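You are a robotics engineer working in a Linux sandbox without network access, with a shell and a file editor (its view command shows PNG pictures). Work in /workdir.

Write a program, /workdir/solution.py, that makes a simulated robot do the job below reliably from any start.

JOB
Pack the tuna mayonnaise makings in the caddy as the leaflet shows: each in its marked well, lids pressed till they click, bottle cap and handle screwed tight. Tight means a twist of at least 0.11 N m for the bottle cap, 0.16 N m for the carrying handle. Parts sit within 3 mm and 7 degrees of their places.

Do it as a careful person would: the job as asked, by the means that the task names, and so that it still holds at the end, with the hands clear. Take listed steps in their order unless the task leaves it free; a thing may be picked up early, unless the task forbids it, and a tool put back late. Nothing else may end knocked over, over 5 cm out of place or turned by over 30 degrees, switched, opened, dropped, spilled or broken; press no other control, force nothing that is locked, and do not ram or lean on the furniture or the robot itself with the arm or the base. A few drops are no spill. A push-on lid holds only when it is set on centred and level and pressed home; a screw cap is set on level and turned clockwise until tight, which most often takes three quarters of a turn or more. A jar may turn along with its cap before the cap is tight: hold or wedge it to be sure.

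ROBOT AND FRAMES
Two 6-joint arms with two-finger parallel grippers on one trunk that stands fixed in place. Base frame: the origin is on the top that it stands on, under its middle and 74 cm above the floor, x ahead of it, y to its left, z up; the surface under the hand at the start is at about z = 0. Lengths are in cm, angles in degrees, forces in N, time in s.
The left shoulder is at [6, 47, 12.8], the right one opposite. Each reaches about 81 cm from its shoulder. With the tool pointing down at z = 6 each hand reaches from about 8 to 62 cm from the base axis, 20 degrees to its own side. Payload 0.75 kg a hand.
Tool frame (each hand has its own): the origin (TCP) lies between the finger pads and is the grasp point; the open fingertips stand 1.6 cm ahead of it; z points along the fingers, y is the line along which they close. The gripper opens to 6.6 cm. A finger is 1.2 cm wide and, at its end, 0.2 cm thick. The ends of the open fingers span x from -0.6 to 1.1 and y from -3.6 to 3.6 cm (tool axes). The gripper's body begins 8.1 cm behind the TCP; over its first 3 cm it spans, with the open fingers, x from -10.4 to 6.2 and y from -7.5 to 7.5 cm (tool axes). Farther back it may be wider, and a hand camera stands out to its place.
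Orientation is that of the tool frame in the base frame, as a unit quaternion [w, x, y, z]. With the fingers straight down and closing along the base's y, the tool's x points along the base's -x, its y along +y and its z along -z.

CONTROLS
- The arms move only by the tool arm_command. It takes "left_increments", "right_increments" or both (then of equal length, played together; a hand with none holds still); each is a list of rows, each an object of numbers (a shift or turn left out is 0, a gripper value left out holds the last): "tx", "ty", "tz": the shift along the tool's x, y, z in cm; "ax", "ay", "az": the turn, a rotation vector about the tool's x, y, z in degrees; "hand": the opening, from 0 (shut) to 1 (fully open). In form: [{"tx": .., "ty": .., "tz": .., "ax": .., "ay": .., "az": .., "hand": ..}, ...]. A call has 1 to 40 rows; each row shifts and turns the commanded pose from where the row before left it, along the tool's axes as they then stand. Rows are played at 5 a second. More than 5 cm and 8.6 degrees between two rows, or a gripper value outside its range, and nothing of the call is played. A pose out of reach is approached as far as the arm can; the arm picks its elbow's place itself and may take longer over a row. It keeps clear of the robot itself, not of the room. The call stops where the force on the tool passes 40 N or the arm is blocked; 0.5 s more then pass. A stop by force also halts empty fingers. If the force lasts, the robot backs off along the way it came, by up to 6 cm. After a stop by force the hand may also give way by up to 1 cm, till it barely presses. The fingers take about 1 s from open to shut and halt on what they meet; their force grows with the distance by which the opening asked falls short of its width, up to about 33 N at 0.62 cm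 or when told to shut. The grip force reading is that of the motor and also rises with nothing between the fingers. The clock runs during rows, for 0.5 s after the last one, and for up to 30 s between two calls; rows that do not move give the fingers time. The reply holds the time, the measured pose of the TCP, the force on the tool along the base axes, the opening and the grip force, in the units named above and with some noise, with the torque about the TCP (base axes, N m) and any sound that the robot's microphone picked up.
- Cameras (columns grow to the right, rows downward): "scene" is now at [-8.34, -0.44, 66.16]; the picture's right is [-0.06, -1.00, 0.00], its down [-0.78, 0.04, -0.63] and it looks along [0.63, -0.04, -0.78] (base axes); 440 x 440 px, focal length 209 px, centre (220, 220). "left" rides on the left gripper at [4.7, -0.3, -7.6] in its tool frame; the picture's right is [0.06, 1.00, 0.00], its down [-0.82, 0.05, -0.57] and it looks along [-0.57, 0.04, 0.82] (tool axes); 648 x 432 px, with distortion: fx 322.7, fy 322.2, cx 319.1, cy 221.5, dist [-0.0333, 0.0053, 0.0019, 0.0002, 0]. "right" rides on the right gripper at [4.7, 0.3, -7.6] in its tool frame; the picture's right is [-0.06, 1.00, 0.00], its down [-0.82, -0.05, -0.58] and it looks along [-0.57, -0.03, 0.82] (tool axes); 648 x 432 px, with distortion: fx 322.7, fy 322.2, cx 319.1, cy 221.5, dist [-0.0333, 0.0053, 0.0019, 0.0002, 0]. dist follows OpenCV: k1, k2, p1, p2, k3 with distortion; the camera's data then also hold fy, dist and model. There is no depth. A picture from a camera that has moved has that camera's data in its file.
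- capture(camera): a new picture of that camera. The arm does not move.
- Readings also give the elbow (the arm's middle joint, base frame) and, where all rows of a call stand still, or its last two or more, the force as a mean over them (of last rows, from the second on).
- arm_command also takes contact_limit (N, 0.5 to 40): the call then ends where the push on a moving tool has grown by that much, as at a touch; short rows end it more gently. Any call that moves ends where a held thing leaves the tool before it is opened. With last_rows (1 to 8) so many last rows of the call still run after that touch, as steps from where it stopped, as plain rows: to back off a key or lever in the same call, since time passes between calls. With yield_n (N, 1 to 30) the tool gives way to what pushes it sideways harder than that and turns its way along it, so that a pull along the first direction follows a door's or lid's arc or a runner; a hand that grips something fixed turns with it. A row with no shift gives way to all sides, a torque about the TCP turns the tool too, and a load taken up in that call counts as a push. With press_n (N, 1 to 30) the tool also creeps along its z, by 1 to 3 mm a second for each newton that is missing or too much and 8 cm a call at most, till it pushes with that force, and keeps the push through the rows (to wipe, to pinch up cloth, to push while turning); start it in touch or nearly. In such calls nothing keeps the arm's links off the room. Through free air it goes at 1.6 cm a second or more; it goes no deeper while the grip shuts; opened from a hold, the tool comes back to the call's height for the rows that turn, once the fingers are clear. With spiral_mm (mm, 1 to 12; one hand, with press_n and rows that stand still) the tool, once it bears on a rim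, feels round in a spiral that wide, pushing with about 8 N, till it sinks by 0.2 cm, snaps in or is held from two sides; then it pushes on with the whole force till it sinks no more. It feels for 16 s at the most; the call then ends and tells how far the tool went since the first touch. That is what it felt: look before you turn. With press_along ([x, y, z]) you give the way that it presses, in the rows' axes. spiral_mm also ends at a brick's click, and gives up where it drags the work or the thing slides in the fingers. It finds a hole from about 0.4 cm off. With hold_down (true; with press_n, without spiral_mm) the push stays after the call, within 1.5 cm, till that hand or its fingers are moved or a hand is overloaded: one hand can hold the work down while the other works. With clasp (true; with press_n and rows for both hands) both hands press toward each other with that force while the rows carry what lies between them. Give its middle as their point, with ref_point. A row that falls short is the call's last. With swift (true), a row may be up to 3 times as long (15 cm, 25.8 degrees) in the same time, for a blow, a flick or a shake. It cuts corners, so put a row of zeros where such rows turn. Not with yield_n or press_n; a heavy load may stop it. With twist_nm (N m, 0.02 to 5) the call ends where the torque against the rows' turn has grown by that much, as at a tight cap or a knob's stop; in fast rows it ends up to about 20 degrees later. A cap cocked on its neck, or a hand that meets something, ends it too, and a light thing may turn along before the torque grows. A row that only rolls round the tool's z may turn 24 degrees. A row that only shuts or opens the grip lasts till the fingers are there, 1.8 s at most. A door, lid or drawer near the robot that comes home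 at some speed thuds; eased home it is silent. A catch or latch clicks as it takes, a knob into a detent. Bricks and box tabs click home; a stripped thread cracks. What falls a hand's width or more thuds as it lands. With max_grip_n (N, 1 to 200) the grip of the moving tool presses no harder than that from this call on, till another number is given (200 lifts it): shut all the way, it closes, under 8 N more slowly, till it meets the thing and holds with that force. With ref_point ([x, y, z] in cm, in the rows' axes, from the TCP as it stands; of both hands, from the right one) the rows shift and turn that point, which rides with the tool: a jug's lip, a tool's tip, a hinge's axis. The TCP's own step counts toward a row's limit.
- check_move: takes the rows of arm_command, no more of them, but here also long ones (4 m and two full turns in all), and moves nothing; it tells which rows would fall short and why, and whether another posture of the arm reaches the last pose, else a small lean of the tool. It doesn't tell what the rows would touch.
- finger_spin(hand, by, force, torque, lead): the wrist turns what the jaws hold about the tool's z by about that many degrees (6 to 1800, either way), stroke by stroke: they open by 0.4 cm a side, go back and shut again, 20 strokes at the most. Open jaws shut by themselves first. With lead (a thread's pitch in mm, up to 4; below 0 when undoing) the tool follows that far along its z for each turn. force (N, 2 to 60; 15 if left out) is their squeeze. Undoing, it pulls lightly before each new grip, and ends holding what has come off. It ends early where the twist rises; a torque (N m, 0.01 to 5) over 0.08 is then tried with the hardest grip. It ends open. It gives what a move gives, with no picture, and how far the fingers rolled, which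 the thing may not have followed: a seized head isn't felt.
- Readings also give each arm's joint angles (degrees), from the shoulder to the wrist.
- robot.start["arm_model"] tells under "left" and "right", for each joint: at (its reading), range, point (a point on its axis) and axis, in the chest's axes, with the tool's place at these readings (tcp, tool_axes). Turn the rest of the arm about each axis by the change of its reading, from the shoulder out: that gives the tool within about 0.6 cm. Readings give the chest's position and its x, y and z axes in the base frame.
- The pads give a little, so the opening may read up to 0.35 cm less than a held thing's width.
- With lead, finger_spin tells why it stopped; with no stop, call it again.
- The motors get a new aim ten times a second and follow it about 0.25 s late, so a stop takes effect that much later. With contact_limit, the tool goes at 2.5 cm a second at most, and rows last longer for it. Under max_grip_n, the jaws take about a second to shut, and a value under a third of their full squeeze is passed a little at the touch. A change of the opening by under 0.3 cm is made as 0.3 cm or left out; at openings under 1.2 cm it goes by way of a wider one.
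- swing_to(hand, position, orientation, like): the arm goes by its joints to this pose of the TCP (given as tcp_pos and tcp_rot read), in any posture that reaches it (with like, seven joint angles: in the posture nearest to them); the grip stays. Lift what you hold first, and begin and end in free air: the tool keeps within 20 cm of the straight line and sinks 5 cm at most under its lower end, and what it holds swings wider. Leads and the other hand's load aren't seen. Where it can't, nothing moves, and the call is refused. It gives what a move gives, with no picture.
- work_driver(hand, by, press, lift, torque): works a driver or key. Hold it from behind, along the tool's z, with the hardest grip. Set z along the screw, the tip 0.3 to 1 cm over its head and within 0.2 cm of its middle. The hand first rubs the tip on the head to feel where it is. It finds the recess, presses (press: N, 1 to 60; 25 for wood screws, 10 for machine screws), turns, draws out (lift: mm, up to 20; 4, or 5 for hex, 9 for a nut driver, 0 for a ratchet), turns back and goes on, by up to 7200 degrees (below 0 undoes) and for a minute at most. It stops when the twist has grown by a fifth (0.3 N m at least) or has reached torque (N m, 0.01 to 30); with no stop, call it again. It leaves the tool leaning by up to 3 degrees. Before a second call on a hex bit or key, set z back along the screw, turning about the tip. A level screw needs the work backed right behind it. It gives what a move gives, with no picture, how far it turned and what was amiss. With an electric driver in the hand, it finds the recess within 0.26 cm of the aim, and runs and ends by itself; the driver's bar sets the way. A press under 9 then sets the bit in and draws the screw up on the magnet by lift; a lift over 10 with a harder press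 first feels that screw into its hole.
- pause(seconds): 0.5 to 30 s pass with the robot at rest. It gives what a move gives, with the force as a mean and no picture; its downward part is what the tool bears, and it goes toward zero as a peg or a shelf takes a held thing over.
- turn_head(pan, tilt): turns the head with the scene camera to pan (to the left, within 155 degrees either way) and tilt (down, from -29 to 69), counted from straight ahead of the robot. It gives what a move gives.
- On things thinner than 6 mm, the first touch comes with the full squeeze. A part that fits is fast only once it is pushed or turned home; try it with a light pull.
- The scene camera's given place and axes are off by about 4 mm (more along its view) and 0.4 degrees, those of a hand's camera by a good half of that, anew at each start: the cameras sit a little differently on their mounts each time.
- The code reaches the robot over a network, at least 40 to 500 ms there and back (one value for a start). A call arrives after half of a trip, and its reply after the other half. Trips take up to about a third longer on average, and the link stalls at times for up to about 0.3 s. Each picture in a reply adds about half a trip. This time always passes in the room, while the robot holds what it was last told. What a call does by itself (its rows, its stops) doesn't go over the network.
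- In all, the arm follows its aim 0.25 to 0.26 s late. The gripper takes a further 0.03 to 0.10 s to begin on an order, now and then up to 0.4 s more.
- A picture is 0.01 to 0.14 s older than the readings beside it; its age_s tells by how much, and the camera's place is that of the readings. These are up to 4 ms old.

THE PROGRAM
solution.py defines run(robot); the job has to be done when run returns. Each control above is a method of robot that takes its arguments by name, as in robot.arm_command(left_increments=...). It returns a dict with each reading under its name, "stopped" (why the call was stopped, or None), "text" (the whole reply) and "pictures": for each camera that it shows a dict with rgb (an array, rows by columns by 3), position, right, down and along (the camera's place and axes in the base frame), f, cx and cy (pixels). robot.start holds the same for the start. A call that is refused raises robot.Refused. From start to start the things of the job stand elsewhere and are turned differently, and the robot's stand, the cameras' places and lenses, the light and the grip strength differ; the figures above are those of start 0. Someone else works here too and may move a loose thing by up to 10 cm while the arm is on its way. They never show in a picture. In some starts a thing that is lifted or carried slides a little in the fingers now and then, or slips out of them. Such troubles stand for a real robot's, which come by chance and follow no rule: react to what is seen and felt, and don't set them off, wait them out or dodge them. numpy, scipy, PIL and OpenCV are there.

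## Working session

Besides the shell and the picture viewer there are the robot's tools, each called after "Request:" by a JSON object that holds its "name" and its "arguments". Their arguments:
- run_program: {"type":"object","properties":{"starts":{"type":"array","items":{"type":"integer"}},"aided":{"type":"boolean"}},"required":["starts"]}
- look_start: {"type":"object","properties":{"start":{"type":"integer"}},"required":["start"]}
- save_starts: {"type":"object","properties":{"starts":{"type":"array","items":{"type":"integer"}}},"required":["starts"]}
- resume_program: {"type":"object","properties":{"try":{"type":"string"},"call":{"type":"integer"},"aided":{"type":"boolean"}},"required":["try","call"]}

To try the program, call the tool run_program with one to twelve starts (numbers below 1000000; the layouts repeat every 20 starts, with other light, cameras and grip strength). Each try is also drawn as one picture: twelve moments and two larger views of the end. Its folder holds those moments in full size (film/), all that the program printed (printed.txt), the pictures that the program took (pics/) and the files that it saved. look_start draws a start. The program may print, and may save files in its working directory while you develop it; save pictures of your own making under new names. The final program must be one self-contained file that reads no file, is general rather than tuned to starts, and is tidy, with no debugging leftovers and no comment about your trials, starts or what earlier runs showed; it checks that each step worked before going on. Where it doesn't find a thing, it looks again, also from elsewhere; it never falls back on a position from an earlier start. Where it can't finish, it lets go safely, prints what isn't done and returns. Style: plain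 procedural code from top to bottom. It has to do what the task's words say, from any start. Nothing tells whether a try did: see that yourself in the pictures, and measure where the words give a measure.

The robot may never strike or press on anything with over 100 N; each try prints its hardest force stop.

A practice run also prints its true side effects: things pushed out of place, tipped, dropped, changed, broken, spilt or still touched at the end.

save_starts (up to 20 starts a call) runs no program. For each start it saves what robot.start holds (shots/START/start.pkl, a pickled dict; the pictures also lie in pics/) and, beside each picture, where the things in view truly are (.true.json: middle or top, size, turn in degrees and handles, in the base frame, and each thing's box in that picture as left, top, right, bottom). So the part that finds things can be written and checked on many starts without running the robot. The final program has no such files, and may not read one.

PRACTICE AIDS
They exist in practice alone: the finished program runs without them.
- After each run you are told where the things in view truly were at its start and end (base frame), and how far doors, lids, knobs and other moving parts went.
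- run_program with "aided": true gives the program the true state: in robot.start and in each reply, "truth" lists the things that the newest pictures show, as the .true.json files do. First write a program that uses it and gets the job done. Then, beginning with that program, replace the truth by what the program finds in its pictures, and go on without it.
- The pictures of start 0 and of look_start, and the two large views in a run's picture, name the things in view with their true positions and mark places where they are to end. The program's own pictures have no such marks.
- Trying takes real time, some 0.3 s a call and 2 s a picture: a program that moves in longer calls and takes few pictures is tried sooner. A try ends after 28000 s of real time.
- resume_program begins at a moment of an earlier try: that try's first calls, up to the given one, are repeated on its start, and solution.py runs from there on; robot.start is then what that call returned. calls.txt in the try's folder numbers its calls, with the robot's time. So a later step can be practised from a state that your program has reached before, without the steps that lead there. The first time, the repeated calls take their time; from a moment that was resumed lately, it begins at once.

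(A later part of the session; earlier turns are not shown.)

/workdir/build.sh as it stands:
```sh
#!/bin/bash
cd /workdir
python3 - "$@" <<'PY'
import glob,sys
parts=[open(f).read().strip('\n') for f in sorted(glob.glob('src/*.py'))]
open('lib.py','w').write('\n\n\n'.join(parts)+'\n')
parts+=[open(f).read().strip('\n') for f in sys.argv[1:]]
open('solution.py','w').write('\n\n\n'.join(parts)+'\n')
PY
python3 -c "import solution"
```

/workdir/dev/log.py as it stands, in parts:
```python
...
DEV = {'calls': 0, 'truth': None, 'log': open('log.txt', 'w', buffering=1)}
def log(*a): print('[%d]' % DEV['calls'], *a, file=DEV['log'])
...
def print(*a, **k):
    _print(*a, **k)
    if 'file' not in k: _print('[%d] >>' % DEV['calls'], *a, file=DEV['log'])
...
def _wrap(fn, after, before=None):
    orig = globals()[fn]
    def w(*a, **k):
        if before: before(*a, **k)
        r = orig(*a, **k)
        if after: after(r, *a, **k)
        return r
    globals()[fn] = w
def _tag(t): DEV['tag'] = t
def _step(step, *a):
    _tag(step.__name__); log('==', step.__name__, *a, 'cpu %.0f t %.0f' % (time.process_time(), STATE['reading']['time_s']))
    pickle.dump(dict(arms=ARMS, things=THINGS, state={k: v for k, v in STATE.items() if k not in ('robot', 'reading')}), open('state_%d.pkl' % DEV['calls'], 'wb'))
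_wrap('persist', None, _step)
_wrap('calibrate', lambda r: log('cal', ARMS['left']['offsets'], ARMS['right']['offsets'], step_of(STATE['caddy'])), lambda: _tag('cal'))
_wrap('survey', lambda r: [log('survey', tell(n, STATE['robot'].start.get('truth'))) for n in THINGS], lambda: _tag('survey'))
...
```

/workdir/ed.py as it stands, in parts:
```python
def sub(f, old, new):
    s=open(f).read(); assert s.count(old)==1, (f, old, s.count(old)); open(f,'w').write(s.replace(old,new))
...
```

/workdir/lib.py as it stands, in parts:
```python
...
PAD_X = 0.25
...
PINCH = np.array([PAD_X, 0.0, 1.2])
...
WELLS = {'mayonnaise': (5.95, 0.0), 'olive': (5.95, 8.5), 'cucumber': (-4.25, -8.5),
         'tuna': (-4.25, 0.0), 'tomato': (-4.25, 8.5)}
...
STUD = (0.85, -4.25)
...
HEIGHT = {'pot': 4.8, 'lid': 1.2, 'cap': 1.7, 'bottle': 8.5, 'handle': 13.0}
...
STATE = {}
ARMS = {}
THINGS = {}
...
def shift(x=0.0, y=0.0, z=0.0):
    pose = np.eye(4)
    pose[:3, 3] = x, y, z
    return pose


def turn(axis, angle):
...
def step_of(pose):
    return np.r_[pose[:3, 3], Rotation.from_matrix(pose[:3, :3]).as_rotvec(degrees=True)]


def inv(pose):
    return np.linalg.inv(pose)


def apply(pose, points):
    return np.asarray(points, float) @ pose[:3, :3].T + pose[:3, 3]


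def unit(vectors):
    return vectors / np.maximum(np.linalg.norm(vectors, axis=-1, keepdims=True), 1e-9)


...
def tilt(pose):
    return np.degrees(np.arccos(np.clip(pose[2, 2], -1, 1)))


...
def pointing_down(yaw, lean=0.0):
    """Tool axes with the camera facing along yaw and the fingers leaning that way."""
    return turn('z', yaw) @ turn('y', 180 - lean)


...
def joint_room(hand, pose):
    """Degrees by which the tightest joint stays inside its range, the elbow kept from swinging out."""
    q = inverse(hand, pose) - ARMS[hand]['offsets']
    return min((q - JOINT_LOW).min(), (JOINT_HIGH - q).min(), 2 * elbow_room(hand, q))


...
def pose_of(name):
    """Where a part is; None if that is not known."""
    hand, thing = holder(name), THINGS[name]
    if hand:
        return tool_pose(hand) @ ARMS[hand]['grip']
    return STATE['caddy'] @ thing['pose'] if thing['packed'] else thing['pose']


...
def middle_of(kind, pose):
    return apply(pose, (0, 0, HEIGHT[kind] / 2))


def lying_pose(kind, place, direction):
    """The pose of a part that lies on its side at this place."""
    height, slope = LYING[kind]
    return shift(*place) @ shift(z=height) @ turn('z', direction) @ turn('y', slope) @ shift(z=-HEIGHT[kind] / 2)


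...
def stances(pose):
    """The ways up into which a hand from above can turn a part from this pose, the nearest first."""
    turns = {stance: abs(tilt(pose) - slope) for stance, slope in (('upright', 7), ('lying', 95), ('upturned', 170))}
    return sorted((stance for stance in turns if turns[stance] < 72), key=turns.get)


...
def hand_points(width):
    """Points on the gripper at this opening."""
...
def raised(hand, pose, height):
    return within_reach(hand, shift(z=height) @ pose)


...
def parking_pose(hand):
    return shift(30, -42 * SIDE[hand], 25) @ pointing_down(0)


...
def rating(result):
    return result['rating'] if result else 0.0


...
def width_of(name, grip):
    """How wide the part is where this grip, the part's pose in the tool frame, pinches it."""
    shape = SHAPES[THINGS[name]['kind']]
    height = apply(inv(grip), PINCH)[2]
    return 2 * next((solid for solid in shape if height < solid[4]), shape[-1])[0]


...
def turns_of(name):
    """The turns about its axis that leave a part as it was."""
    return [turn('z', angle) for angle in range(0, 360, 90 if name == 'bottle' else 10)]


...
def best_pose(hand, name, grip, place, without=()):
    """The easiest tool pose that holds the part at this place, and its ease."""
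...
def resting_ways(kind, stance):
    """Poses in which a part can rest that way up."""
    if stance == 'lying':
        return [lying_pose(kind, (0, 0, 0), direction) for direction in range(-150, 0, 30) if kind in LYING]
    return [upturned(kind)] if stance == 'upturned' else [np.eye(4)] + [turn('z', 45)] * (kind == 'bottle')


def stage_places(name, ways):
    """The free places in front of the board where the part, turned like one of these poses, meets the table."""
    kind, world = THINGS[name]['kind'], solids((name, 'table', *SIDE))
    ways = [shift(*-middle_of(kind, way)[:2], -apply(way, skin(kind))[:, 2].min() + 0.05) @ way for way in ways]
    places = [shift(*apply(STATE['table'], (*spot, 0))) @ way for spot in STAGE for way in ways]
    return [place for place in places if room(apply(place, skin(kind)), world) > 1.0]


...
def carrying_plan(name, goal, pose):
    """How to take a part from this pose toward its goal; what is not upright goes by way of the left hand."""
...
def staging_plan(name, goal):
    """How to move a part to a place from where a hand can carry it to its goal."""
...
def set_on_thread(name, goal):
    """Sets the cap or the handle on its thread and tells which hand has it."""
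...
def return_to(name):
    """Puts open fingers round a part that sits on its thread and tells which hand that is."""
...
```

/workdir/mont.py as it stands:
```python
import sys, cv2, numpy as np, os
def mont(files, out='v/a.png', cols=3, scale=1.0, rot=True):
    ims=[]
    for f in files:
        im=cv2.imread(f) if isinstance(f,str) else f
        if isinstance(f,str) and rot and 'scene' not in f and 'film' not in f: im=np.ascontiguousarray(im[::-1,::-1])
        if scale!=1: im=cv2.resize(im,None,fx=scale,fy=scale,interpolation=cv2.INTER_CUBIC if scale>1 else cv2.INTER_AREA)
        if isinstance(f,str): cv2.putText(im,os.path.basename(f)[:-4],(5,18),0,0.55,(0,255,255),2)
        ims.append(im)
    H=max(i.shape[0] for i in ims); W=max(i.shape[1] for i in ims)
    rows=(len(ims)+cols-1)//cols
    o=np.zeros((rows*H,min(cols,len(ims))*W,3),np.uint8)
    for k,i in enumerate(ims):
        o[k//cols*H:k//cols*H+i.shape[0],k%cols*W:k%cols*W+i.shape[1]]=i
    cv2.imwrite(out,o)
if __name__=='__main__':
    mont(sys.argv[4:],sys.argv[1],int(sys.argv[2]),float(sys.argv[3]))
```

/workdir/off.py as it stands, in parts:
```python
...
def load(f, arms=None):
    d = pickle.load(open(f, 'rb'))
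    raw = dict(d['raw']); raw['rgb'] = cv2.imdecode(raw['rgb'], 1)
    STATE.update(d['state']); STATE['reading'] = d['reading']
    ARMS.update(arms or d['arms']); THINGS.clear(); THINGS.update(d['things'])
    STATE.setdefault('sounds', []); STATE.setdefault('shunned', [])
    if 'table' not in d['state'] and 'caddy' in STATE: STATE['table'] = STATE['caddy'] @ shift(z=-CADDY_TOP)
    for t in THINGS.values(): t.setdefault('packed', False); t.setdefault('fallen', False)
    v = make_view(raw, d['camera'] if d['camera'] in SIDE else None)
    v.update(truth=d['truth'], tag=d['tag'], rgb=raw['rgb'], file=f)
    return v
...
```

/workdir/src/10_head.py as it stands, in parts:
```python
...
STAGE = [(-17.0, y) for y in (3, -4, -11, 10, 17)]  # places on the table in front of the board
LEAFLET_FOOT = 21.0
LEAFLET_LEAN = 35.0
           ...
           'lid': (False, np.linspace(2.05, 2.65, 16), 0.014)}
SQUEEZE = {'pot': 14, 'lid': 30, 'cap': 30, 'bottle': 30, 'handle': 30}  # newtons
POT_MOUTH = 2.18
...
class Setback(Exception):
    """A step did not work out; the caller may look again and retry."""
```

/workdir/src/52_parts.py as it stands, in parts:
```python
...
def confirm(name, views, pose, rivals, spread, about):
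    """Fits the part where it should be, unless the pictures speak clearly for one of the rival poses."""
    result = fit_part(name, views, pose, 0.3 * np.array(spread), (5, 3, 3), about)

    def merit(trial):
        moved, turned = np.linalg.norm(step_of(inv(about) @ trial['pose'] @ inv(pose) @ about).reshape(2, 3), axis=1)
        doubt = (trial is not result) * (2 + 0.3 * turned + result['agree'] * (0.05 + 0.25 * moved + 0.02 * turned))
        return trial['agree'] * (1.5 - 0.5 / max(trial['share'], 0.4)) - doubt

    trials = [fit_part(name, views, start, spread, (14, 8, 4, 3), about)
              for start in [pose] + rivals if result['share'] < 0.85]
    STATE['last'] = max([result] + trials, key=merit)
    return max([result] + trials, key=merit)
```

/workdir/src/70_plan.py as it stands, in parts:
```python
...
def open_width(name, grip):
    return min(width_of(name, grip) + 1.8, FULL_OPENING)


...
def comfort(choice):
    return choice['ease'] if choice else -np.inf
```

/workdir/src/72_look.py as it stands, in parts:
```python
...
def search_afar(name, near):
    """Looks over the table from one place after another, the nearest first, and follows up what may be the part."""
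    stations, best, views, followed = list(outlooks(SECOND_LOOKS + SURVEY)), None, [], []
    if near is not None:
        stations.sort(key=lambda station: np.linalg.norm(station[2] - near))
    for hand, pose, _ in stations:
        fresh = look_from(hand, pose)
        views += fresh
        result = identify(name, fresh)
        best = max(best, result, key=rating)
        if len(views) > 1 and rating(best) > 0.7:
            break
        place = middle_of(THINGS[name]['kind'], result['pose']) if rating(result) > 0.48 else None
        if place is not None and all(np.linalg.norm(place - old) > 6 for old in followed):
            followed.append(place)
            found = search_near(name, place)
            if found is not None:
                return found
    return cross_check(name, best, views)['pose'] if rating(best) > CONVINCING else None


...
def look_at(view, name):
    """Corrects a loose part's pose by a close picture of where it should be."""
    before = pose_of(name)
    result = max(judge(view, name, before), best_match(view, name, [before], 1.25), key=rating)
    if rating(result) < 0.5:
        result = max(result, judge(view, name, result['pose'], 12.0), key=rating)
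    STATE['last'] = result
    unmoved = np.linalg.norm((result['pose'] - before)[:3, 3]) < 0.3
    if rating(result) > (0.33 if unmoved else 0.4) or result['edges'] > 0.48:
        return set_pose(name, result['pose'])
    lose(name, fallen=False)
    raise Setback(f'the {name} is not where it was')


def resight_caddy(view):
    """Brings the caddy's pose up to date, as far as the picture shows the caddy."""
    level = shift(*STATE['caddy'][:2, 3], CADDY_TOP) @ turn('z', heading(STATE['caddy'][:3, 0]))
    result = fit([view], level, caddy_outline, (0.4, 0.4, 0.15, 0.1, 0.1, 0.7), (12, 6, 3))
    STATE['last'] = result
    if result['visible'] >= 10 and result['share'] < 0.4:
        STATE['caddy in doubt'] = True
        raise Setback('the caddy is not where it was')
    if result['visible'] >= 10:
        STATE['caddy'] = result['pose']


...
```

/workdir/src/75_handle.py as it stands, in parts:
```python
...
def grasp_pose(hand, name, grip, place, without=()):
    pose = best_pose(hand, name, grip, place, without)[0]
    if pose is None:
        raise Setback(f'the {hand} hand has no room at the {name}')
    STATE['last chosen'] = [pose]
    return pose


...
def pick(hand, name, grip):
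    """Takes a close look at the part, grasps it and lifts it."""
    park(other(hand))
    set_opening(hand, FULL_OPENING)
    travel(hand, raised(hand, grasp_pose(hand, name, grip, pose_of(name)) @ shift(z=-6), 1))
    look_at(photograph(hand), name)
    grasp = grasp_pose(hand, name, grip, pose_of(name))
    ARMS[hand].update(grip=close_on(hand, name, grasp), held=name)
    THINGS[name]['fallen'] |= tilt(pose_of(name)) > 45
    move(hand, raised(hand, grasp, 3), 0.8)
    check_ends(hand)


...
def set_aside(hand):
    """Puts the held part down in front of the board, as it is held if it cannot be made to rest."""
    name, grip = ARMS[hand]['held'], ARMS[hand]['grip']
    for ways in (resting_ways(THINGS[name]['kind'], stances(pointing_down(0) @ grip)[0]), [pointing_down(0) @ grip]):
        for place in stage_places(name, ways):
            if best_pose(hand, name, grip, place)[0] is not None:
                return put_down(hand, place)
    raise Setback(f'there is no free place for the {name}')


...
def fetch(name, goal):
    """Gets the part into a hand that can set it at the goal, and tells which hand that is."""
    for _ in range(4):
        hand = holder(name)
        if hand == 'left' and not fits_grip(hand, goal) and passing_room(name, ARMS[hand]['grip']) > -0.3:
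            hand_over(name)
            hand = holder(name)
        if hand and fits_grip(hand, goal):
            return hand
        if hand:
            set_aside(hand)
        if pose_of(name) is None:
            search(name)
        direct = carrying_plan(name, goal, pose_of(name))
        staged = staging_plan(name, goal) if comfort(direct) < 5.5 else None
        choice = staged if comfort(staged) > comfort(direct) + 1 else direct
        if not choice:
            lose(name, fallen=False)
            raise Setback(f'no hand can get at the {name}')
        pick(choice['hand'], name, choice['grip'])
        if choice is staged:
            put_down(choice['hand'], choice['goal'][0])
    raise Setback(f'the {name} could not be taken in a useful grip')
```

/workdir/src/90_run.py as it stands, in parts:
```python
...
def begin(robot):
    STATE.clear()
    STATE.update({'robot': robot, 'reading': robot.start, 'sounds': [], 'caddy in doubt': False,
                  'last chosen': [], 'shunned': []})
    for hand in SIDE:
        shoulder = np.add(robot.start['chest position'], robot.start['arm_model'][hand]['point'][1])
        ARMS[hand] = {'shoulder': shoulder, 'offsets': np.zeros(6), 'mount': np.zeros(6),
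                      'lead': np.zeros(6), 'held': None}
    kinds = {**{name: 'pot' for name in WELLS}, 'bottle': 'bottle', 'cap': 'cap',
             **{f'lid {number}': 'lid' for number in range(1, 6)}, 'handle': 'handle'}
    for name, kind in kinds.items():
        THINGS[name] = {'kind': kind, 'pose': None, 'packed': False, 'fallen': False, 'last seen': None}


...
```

View /workdir/v/a.png

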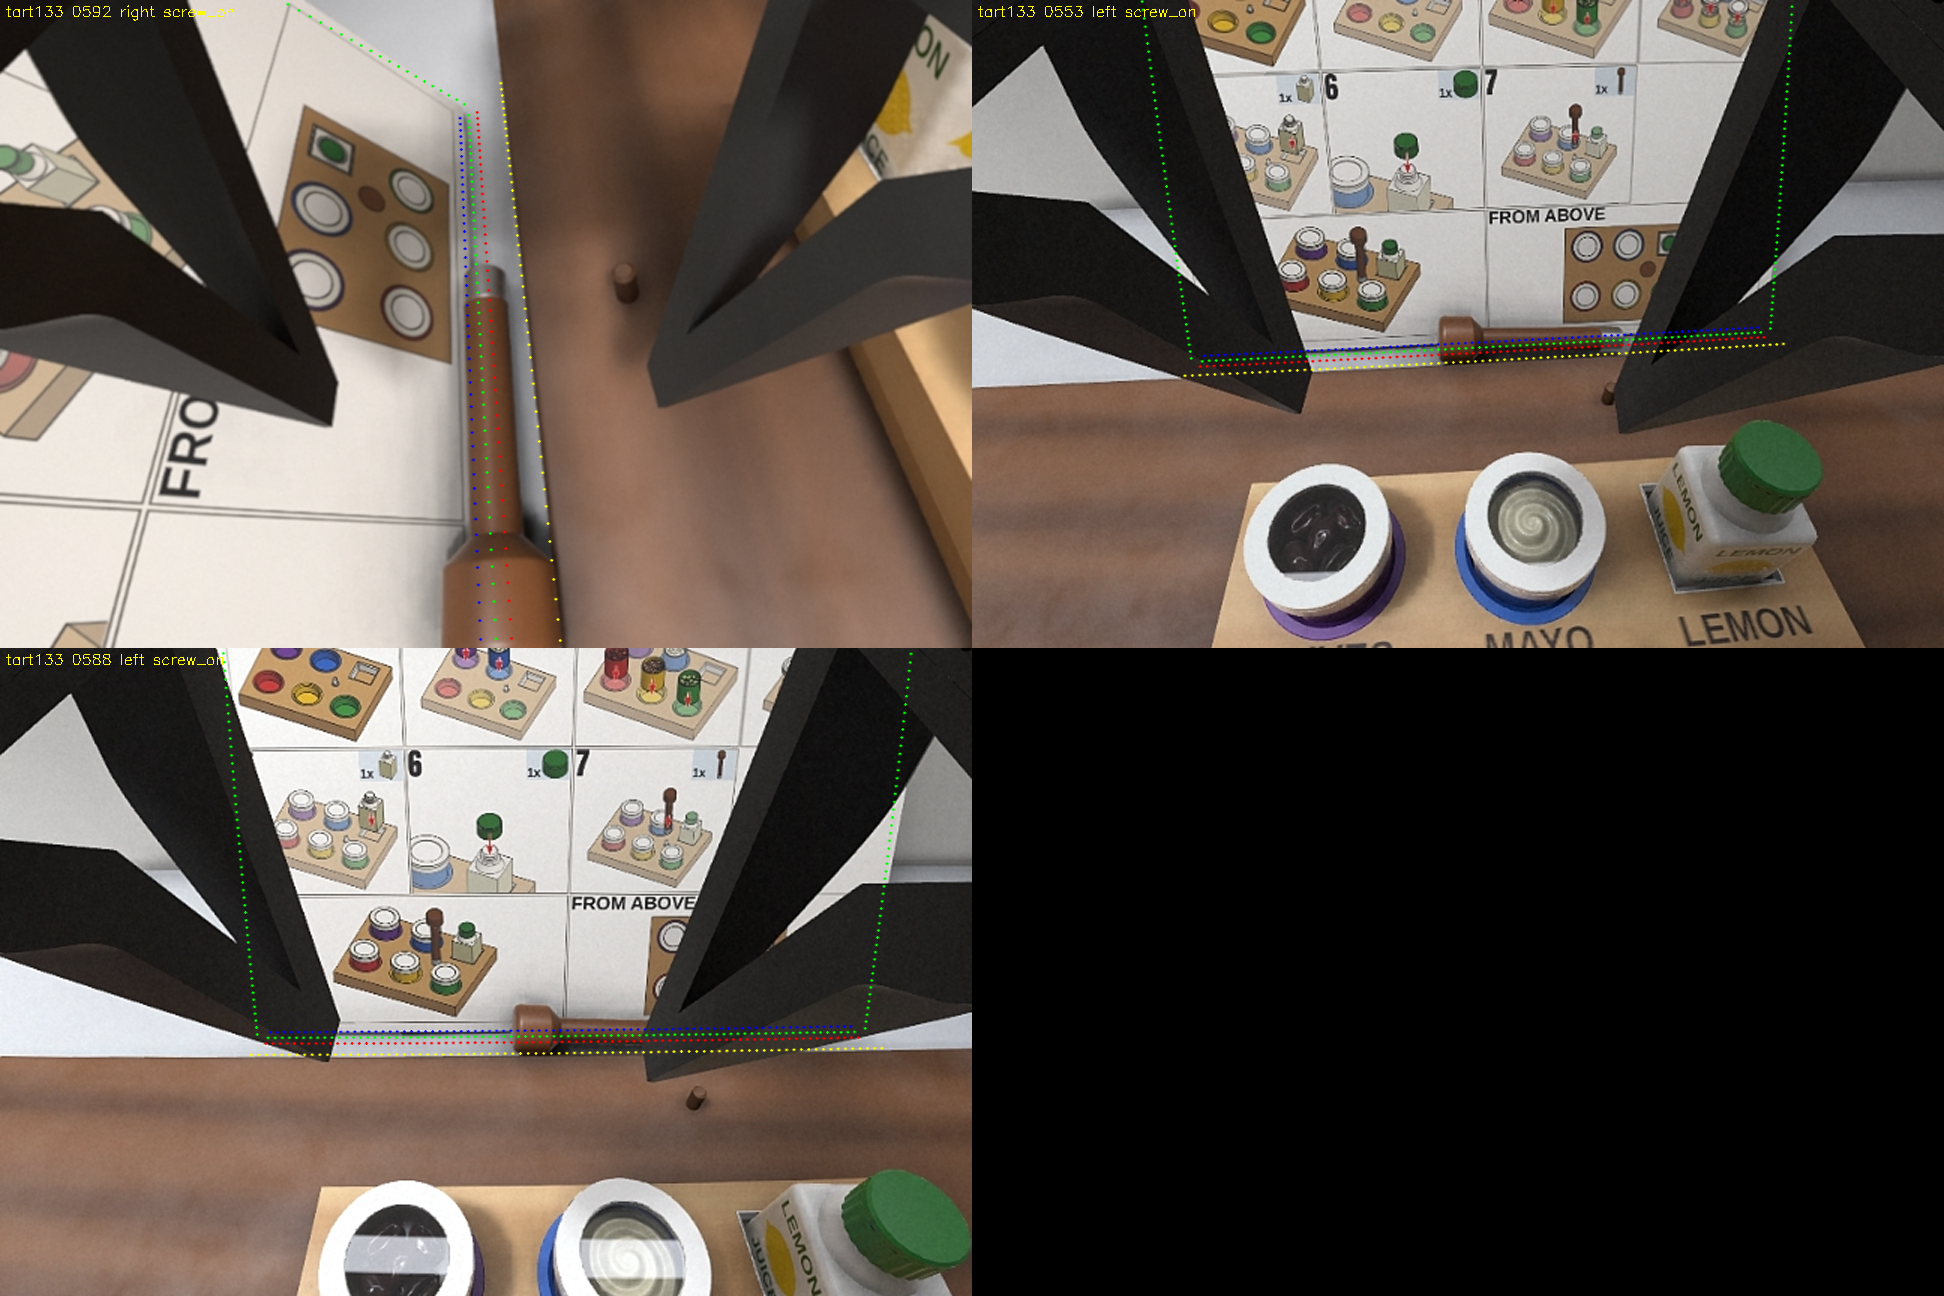

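```bash
cd /workdir && cat ed.py; cat > d13.py <<'E'
from off import *
import lib,time
for n in (553,566,577,592):
  v=load('runs/039_start133/views/%04d.pkl'%(n if n==592 else n))
  pose=load('runs/039_start133/views/0592.pkl') and pose_of('handle')
  break
STATE['shunned']=[]
lib.tool_pose=lambda h: parking_pose(h)
goal=(STATE['caddy']@shift(*STUD,0.7),('stud',))
ow=lib.open_width; go=lib.grips_of
for foot,margin,depth in ((21,1.8,0),(21.5,1.8,0),(21.5,1.0,0),(21.5,1.0,0.4),(21.5,1.8,0.4)):
    lib.LEAFLET_FOOT=foot
    lib.open_width=lambda name,grip: min(width_of(name,grip)+margin,6.6)
    lib.grips_of=lambda name,leans:[(shift(z=depth*(45<tilt(g)<135))@g,c) for g,c in go(name,leans)]
    out=[]
    for d in ((0,0,0),(0.2,0,-0.2),(0.1,0,-0.3),(0.2,8,-0.2),(0.2,-8,-0.2),(0.2,16,-0.2)):
        THINGS['handle']['pose']=shift(*d)@pose
        a=carrying_plan('handle',goal,pose_of('handle')); b=staging_plan('handle',goal)
        out.append('%s|%s'%tuple('%s%.0f/%.1f'%(c['hand'][0],180-tilt(c['grip']),c['ease']) if c else '-' for c in (a,b)))
    print(foot,margin,depth,out,flush=True)
E
OMP_NUM_THREADS=1 python3 d13.py
```

```text
def sub(f, old, new):
    s=open(f).read(); assert s.count(old)==1, (f, old, s.count(old)); open(f,'w').write(s.replace(old,new))
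def between(f, a, b, new):
    s=open(f).read(); i=s.index(a); j=s.index(b,i) if b else len(s); open(f,'w').write(s[:i]+new+s[j:])
21 1.8 0 ['-|r90/-0.6', '-|-', '-|-', '-|-', '-|-', '-|-']
21.5 1.8 0 ['-|r90/3.9', '-|-', '-|-', '-|-', '-|-', 'l90/-1.4|l75/-0.6']
21.5 1.0 0 ['-|r90/5.2', '-|r90/4.5', '-|r90/4.1', 'l90/3.4|l75/3.7', '-|r90/4.2', 'l90/4.7|l90/4.7']
21.5 1.0 0.4 ['-|r90/6.5', '-|r90/6.2', '-|r90/5.8', 'l75/4.8|l75/5.7', '-|r90/6.3', 'l90/5.9|l90/5.8']
21.5 1.8 0.4 ['-|r90/5.0', '-|r90/4.3', '-|r90/2.1', 'l75/1.9|l75/3.2', '-|r90/4.7', 'l90/4.4|l90/4.3']
```

```bash
cd /workdir && python3 - <<'E'
from ed import *
sub('src/10_head.py','LEAFLET_FOOT = 21.0','LEAFLET_FOOT = 21.5')
sub('src/10_head.py',"SQUEEZE = {","PLAYS = (1.8, 1.0)  # how much wider than a part the fingers open: as a rule, and where it is cramped\nSQUEEZE = {")
sub('src/70_plan.py',"width_of(name, grip) + 1.8,","width_of(name, grip) + THINGS[name]['play'],")
sub('src/75_handle.py',"""        direct = carrying_plan(name, goal, pose_of(name))
        staged = staging_plan(name, goal) if comfort(direct) < 5.5 else None
        choice = staged if comfort(staged) > comfort(direct) + 1 else direct
        if not choice:
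""","""        for play in PLAYS:
            THINGS[name]['play'] = play
            direct = carrying_plan(name, goal, pose_of(name))
            staged = staging_plan(name, goal) if comfort(direct) < 5.5 else None
            choice = staged if comfort(staged) > comfort(direct) + 1 else direct
            if comfort(choice) > 3:
                break
        if not choice:
""")
sub('src/75_handle.py',"""    THINGS[name]['fallen'] |= tilt(pose_of(name)) > 45
""","""    THINGS[name]['fallen'] |= tilt(pose_of(name)) > 45
    THINGS[name]['play'] = PLAYS[0]
""")
sub('src/90_run.py',"""'fallen': False, 'last seen': None}""","""'fallen': False, 'last seen': None,
                        'missed': 0, 'play': PLAYS[0]}""")
sub('src/72_look.py',"""        place = middle_of(THINGS[name]['kind'], result['pose']) if rating(result) > 0.48 else None
""","""        promising = rating(result) > max(0.48 - 0.06 * THINGS[name]['missed'], 0.3)
        place = middle_of(THINGS[name]['kind'], result['pose']) if promising else None
""")
sub('src/72_look.py',"""    if pose is None:
        raise Setback(f'the {name} was not found')""","""    if pose is None:
        THINGS[name]['missed'] += 1
        raise Setback(f'the {name} was not found')""")
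sub('off.py',"t.setdefault('fallen', False)","t.setdefault('fallen', False); t.setdefault('missed', 0); t.setdefault('play', 1.8)")
E
grep -n -B22 -A22 "no free place" runs/039_start134/log.txt | cut -c1-170
```

```text
282-[551] locate cap 4 0.91 (array([ 37.79, -11.42,  11.05]), 4)
283-[551] found cap true [37.8, -11.5, 11.1] t0 | err [-0.12 -0.03 -0.05] tilt 4.2
284-[551] pick right cap lean 0
285-[555] look 40/0.69/0.69 cap true [37.8, -11.5, 11.1] t0 | err [-0.06 -0.04 -0.07] tilt 3.7
286-[559] look 50/0.86/0.86 cap true [37.8, -11.5, 11.1] t0 | err [-0.12 -0.04 -0.1 ] tilt 2.9
287-[562] squeeze 2.81 [-1.5, -1.7, 0.1] 32.8
288-[562] closed 2.81 q [50.2 24.5 76.4 -4.8 78.8 40.4]
289-[564] grip 24/0.80/0.00 cap true [37.7, -11.6, 13.4] t1 | err [-0.11  0.   -0.07] tilt 2.6
290-[564] reversed False
291-[566] grip 18/0.60/0.00 cap true [37.8, -11.5, 17.0] t3 | err [-0.06 -0.05 -0.09] tilt 0.7
292-[566] caddy 78/0.93/0.00 [-0.01 -0.05 -0.   -0.01 -0.    0.02]
293-[568] grip 21/0.70/0.00 cap true [37.7, -11.5, 13.1] t3 | err [-0.06 -0.09 -0.02] tilt 0.7
294-[577] lower 0.30 False [ 0.09 -0.1   1.71]
295-[579] grip 23/0.77/0.00 cap true [37.7, -11.7, 12.8] t5 | err [-0.09 -0.   -0.09] tilt 0.6
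296-[587] lower 0.30 False [0.18 0.06 1.53]
297-[589] grip 24/0.80/0.00 cap true [37.7, -11.7, 12.7] t5 | err [-0.08 -0.03 -0.05] tilt 0.5
298-[597] lower 0.30 False [0.04 0.09 0.86]
299-[599] grip 24/0.86/0.00 cap true [37.7, -11.7, 12.7] t6 | err [-0.12 -0.07 -0.11] tilt 0.6
300-[607] lower 0.30 False [ 0.44 -0.14  1.25]
301-[607] >> Setback: the cap does not go on its thread.
302-[607] -- regroup
303-[609] -- set_aside right
304:[609] >> Setback: there is no free place for the cap.
305-[609] -- regroup
306-[613] grip 16/0.55/0.00 cap true [37.4, -11.1, 15.5] t3 | err [-0.05 -0.    0.01] tilt 0.5
307-[613] caddy 82/0.80/0.00 [-0.04 -0.04  0.01 -0.    0.01 -0.14]
308-[615] grip 19/0.66/0.00 cap true [37.6, -11.5, 12.9] t3 | err [-0.05  0.01 -0.04] tilt 0.4
309-[621] lower 0.30 True [ 0.01 -0.1   0.09]
310-[622] press 5  [0.9, -1.0, 2.6] [ 5.71 -8.82  7.49]
311-[624] roll 176 False [0.24, -0.12, 0.1] [ 5.44 -8.29  7.47]
312-[632] roll 300 False [0.13, -0.04, 0.07] [ 5.94 -8.49  7.15]
313-[641] roll 201 True [-0.02, 0.05, -0.08] [ 5.8  -8.49  6.96]
314-[648] roll 3 True [0.01, 0.03, -0.05] [ 5.94 -8.46  6.68]
315-[651] caddy 119/0.89/0.00 [-0.07 -0.07  0.03 -0.03 -0.   -0.1 ]
316-[651] inspect 52/0.90/0.00 cap true [37.7, -11.5, 10.5] t0 | err [-0.08 -0.07 -0.05] tilt 0.1 beside 0.20 above -0.03 lean 0.1
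317-[651] == screw_on handle stud cpu 89 t 1205
318-[651] pick left handle lean 90
319-[655] look 78/0.84/0.84 handle true [48.8, 7.1, 2.5] t86 | err [ 0.06 -0.08 -0.04] tilt 86.6
320-[658] look 59/0.66/0.66 handle true [48.8, 7.1, 2.5] t86 | err [ 0.09 -0.08  0.  ] tilt 86.7
321-[662] squeeze 1.52 [-0.1, -1.0, 2.8] 32.8
322-[662] closed 1.52 q [ 46.8  48.9  51.4  -9.4  69.8 -31.9]
323-[664] grip 33/0.79/0.00 handle true [48.8, 7.6, 4.0] t88 | err [ 0.1  -0.11  0.09] tilt 88.6
324-[664] -- hand_over handle
325-[669] passing 65/0.75/0.00 tilt 1
326-[674] squeeze 3.0 [-0.9, -4.1, 0.0] 32.5
```

```bash
cd /workdir && ./build.sh dev/log.py && cat > d14.py <<'E'
from off import *
import lib
v=load('runs/039_start134/views/0599.pkl')
hand='right'; name='cap'; grip=ARMS[hand]['grip']
print(step_of(grip), stances(pointing_down(0)@grip), tilt(pointing_down(0)@grip))
for ways in (resting_ways('cap', stances(pointing_down(0) @ grip)[0]), [pointing_down(0) @ grip]):
    P=stage_places(name,ways); print(len(P))
    for place in P:
        print(place[:3,3], best_pose(hand,name,grip,place)[1], max(joint_room(hand,place@s@inv(grip)) for s in turns_of(name)), (apply(place@inv(grip),hand_points(4.7))[:,2]).min())
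for n in THINGS: print(n, pose_of(n)[:3,3])
E
OMP_NUM_THREADS=1 python3 d14.py; sed -n 1,200p runs/039_start134/calls.txt | head -3; grep -n "^ *60[5-9]\|^ *61[0-2]" runs/039_start134/calls.txt | cut -c1-200
```

```text
[ -0.22  -0.02   1.66 168.11  61.67  -0.62] ['upright'] 1.0135952242042325
5
[14.78 -0.04 -0.1 ] 2.805646156970664 34.449453117016404 -0.1344876309823002
[14.83 -7.04 -0.1 ] 2.8006370046062656 42.74526619304736 -0.1344876305003584
[ 14.88 -14.04  -0.1 ] 2.7930883685835406 36.14104213221222 -0.13448763001841657
[14.74  6.96 -0.1 ] 2.804290438903427 20.91226989674327 -0.13448763146424203
[14.69 13.96 -0.1 ] -inf -9.278715101724716 -0.13448763194618385
5
[14.78 -0.03 -0.07] 2.994614924887237 35.07610172607116 -0.061934072413524
[14.83 -7.03 -0.07] 2.998831535538273 42.88755105822962 -0.06193407193158218
[ 14.88 -14.03  -0.07] 3.0048959661421 35.583862673583205 -0.06193407144964036
[14.73  6.97 -0.07] 2.9915353537150247 21.75496391278773 -0.06193407289546582
[14.69 13.97 -0.07] -inf -9.278715101724716 -0.06193407337740764
mayonnaise [37.72 -3.02  2.4 ]
olive [37.73  5.45  2.4 ]
cucumber [ 27.61 -11.52   2.4 ]
tuna [27.59 -3.15  2.4 ]
tomato [27.37  5.46  2.4 ]
bottle [ 37.7  -11.59   2.4 ]
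cap [ 37.54 -11.68  11.07]
lid 1 [ 27.67 -11.51   6.52]
lid 2 [37.77 -3.01  6.52]
lid 3 [37.63  5.58  6.5 ]
lid 4 [27.56 -3.07  6.51]
lid 5 [27.37  5.48  6.51]
handle [47.71 13.67  1.99]
1 3.4 s arm_command
2 5.2 s arm_command
3 5.4 s capture
605:605 1121.2 s arm_command
606:606 1122.1 s arm_command
607:607 1122.9 s arm_command
608:608 1124.5 s pause
609:609 1126.4 s arm_command
610:610 1128.6 s pause
611:611 1130.4 s arm_command
612:612 1134.6 s arm_command
```

```bash
cd /workdir && python3 - <<'E'
from ed import *
sub('src/75_handle.py',"""        for place in stage_places(name, ways):
            if best_pose""","""        for place in (shift(z=gap) @ place for gap in (0.0, 0.5) for place in stage_places(name, ways)):
            if best_pose""")
sub('src/52_parts.py',"    STATE['last'] = max([result] + trials, key=merit)\n","")
sub('src/72_look.py',"""    STATE['last'] = result
    unmoved""","    unmoved")
sub('src/72_look.py',"""    STATE['last'] = result
    if result['visible'] >= 10 and""","    if result['visible'] >= 10 and")
sub('dev/log.py',"def _tag(t): DEV['tag'] = t\n","""def _tag(t): DEV['tag'] = t
def _keep(r, *a, **k): STATE['last'] = r
def _keep_best(r, *a, **k): STATE['last'] = max(STATE.get('best'), r, key=rating); STATE['best'] = STATE['last']
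_wrap('fit', _keep); _wrap('confirm', _keep); _wrap('judge', _keep_best)
_wrap('look_at', None, lambda *a: STATE.update(best=None))
""")
E
./build.sh && python3 - <<'E'
import re,ast
s=open('/workdir/solution.py').read(); t=ast.parse(s)
names=[n.targets[0].id for n in t.body if isinstance(n,ast.Assign)]+[n.name for n in t.body if isinstance(n,(ast.FunctionDef,ast.ClassDef))]
for n in names:
    if len(re.findall(r'\b'+n+r'\b',s))<2: print('unused',n)
for i,l in enumerate(s.split('\n')):
    if len(l)>120: print(i+1,len(l),l)
print(len(s.split('\n')),len(s))
E
cat build.sh; cat rep.py
```

```text
unused run
69 129 STAGING_LEANS = {'upright': (44, -15, -30), 'lying': (-90, -75, -105, -60, -120), 'upturned': (180, 165, -170, -160, -152, -145)}
71 123 LYING = {'pot': (2.4, 90.0), 'cap': (1.5, 90.0), 'bottle': (2.1, 90.0), 'handle': (1.27, 86.0)}  # middle's height and tilt
101 123 SURVEY = [((-16, 14), 0, 5), ((-2, 28), 0, 5), ((10, 28), 0, 5), ((22, 28), 0, 5), ((16, 9), -75, 10), ((17, -1), -55, 22)]
726 122         shoulder = shoulder[(shoulder[:, 6:9] @ unit(eye * (1, 1, 0)) > -0.3) & (unit(eye - shoulder[:, :3])[:, 2] > 0.5)]
1041 122         return [(pose, lemon) for yaw in range(0, 360, 15) for pose in (turn('z', yaw), lying_pose(kind, (0, 0, 0), yaw))]
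1171 126     shapes += [apply(STATE['caddy'], circle(WELL_RING, 0, ANY, WELLS[known])[:, :3]) for known in {name, *group} & set(WELLS)]
1212 123     return [fit_part(name, views, pose, spread, (10, 7, 4, 3), pose @ shift(z=HEIGHT[kind] / 2)) for _, pose in ranked[:8]]
1264 127             pose = shift(z=height) @ pointing_down(0, lean) @ shift(*-PINCH) @ shift(PAD_X * on_axis, 0, 0.3 * (quarters == 1))
1291 121     way = [raised(hand, pose, height) for height in (0, 1, 2, 3.5, 5, 7)] + [pose @ shift(z=-back) for back in (2, 4, 6)]
1297 121     return (min(joints / 12, 1) + np.interp(beside, (-0.3, 0.05, 0.5, 1.5), (-4.0, 0.4, 1.5, 2.5)) + min(ground / 0.2, 1)
1874 128     hand = return_to(name) if THINGS[name]['packed'] else set_on_thread(name, (STATE['caddy'] @ foot @ shift(z=loose), (base,)))
1965 128     steps += [(f'the lid on the {name} pot', close_pot, name) for name in ('olive', 'cucumber', 'tomato', 'mayonnaise', 'tuna')]
1973 94391
#!/bin/bash
cd /workdir
python3 - "$@" <<'PY'
import glob,sys
parts=[open(f).read().strip('\n') for f in sorted(glob.glob('src/*.py'))]
open('lib.py','w').write('\n\n\n'.join(parts)+'\n')
parts+=[open(f).read().strip('\n') for f in sys.argv[1:]]
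open('solution.py','w').write('\n\n\n'.join(parts)+'\n')
PY
python3 -c "import solution"
"""short report of runs: rep.py 025"""
import sys,glob,re
for d in sorted(glob.glob(f'runs/{sys.argv[1]}_start*'),key=lambda d:int(d.split('start')[1])):
    L=open(d+'/log.txt').read().split('\n')
    print('#',d,L[-2][:100], [l for l in L if '== ' in l][-1][-18:])
    for l in L:
        if re.search(r'Setback|LOSE|Not |heard: (?!snap)|STOP(?!.*it sank)|search|Error',l): print('  ',l[:170])
    print('   spirals',sum('spiral' in l for l in L))
```

```bash
cd /workdir && python3 - <<'E'
from ed import *
sub('src/10_head.py',"""'lying': (-90, -75, -105, -60, -120), 'upturned': (180,""","""'lying': (-90, -75, -105, -60, -120),
                 'upturned': (180,""")
sub('src/10_head.py',"""LYING = {'pot': (2.4, 90.0), 'cap': (1.5, 90.0), 'bottle': (2.1, 90.0), 'handle': (1.27, 86.0)}  # middle's height and tilt""",
"""# For what may lie on its side: its middle's height and its tilt.
LYING = {'pot': (2.4, 90.0), 'cap': (1.5, 90.0), 'bottle': (2.1, 90.0), 'handle': (1.27, 86.0)}""")
sub('src/10_head.py',"((22, 28), 0, 5), ((16, 9), -75, 10), ((17, -1), -55, 22)]","((22, 28), 0, 5), ((16, 9), -75, 10),\n          ((17, -1), -55, 22)]")
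sub('src/52_parts.py',"""        shoulder = shoulder[(shoulder[:, 6:9] @ unit(eye * (1, 1, 0)) > -0.3) & (unit(eye - shoulder[:, :3])[:, 2] > 0.5)]
""","""        from_above = unit(eye - shoulder[:, :3])[:, 2] > 0.5
        shoulder = shoulder[(shoulder[:, 6:9] @ unit(eye * (1, 1, 0)) > -0.3) & from_above]
""")
sub('src/65_seek.py',"""for yaw in range(0, 360, 15) for pose in (turn('z', yaw), lying_pose(kind, (0, 0, 0), yaw))]""","""for yaw in range(0, 360, 15)
                for pose in (turn('z', yaw), lying_pose(kind, (0, 0, 0), yaw))]""")
sub('src/67_tumbled.py',"""WELLS[known])[:, :3]) for known in {name, *group} & set(WELLS)]""","""WELLS[known])[:, :3])
               for known in {name, *group} & set(WELLS)]""")
sub('src/67_tumbled.py',"""pose @ shift(z=HEIGHT[kind] / 2)) for _, pose in ranked[:8]]""","""pose @ shift(z=HEIGHT[kind] / 2))
            for _, pose in ranked[:8]]""")
sub('src/70_plan.py',"""            pose = shift(z=height) @ pointing_down(0, lean) @ shift(*-PINCH) @ shift(PAD_X * on_axis, 0, 0.3 * (quarters == 1))
""","""            pinch = PINCH - (PAD_X * on_axis, 0, 0.3 * (quarters == 1))
            pose = shift(z=height) @ pointing_down(0, lean) @ shift(*-pinch)
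""")
sub('src/70_plan.py',"""    way = [raised(hand, pose, height) for height in (0, 1, 2, 3.5, 5, 7)] + [pose @ shift(z=-back) for back in (2, 4, 6)]
""","""    way = [raised(hand, pose, height) for height in (0, 1, 2, 3.5, 5, 7)]
    way += [pose @ shift(z=-back) for back in (2, 4, 6)]
""")
sub('src/70_plan.py',"""    return (min(joints / 12, 1) + np.interp(beside, (-0.3, 0.05, 0.5, 1.5), (-4.0, 0.4, 1.5, 2.5)) + min(ground / 0.2, 1)
            - abs(q[3]) / 60 - abs(q[5]) / 400 - max(45 - q[2], 0) / 30 - max(32 - q[4], 0) / 10)
""","""    clearance = np.interp(beside, (-0.3, 0.05, 0.5, 1.5), (-4.0, 0.4, 1.5, 2.5)) + min(ground / 0.2, 1)
    strain = abs(q[3]) / 60 + abs(q[5]) / 400 + max(45 - q[2], 0) / 30 + max(32 - q[4], 0) / 10
    return min(joints / 12, 1) + clearance - strain
""")
sub('src/80_fitting.py',"""    hand = return_to(name) if THINGS[name]['packed'] else set_on_thread(name, (STATE['caddy'] @ foot @ shift(z=loose), (base,)))
""","""    goal = (STATE['caddy'] @ foot @ shift(z=loose), (base,))
    hand = return_to(name) if THINGS[name]['packed'] else set_on_thread(name, goal)
""")
sub('src/90_run.py',"""close_pot, name) for name in ('olive',""","""close_pot, name)
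              for name in ('olive',""")
E
./build.sh dev/log.py && awk 'length>120' lib.py | wc -l
```

```text
0
```

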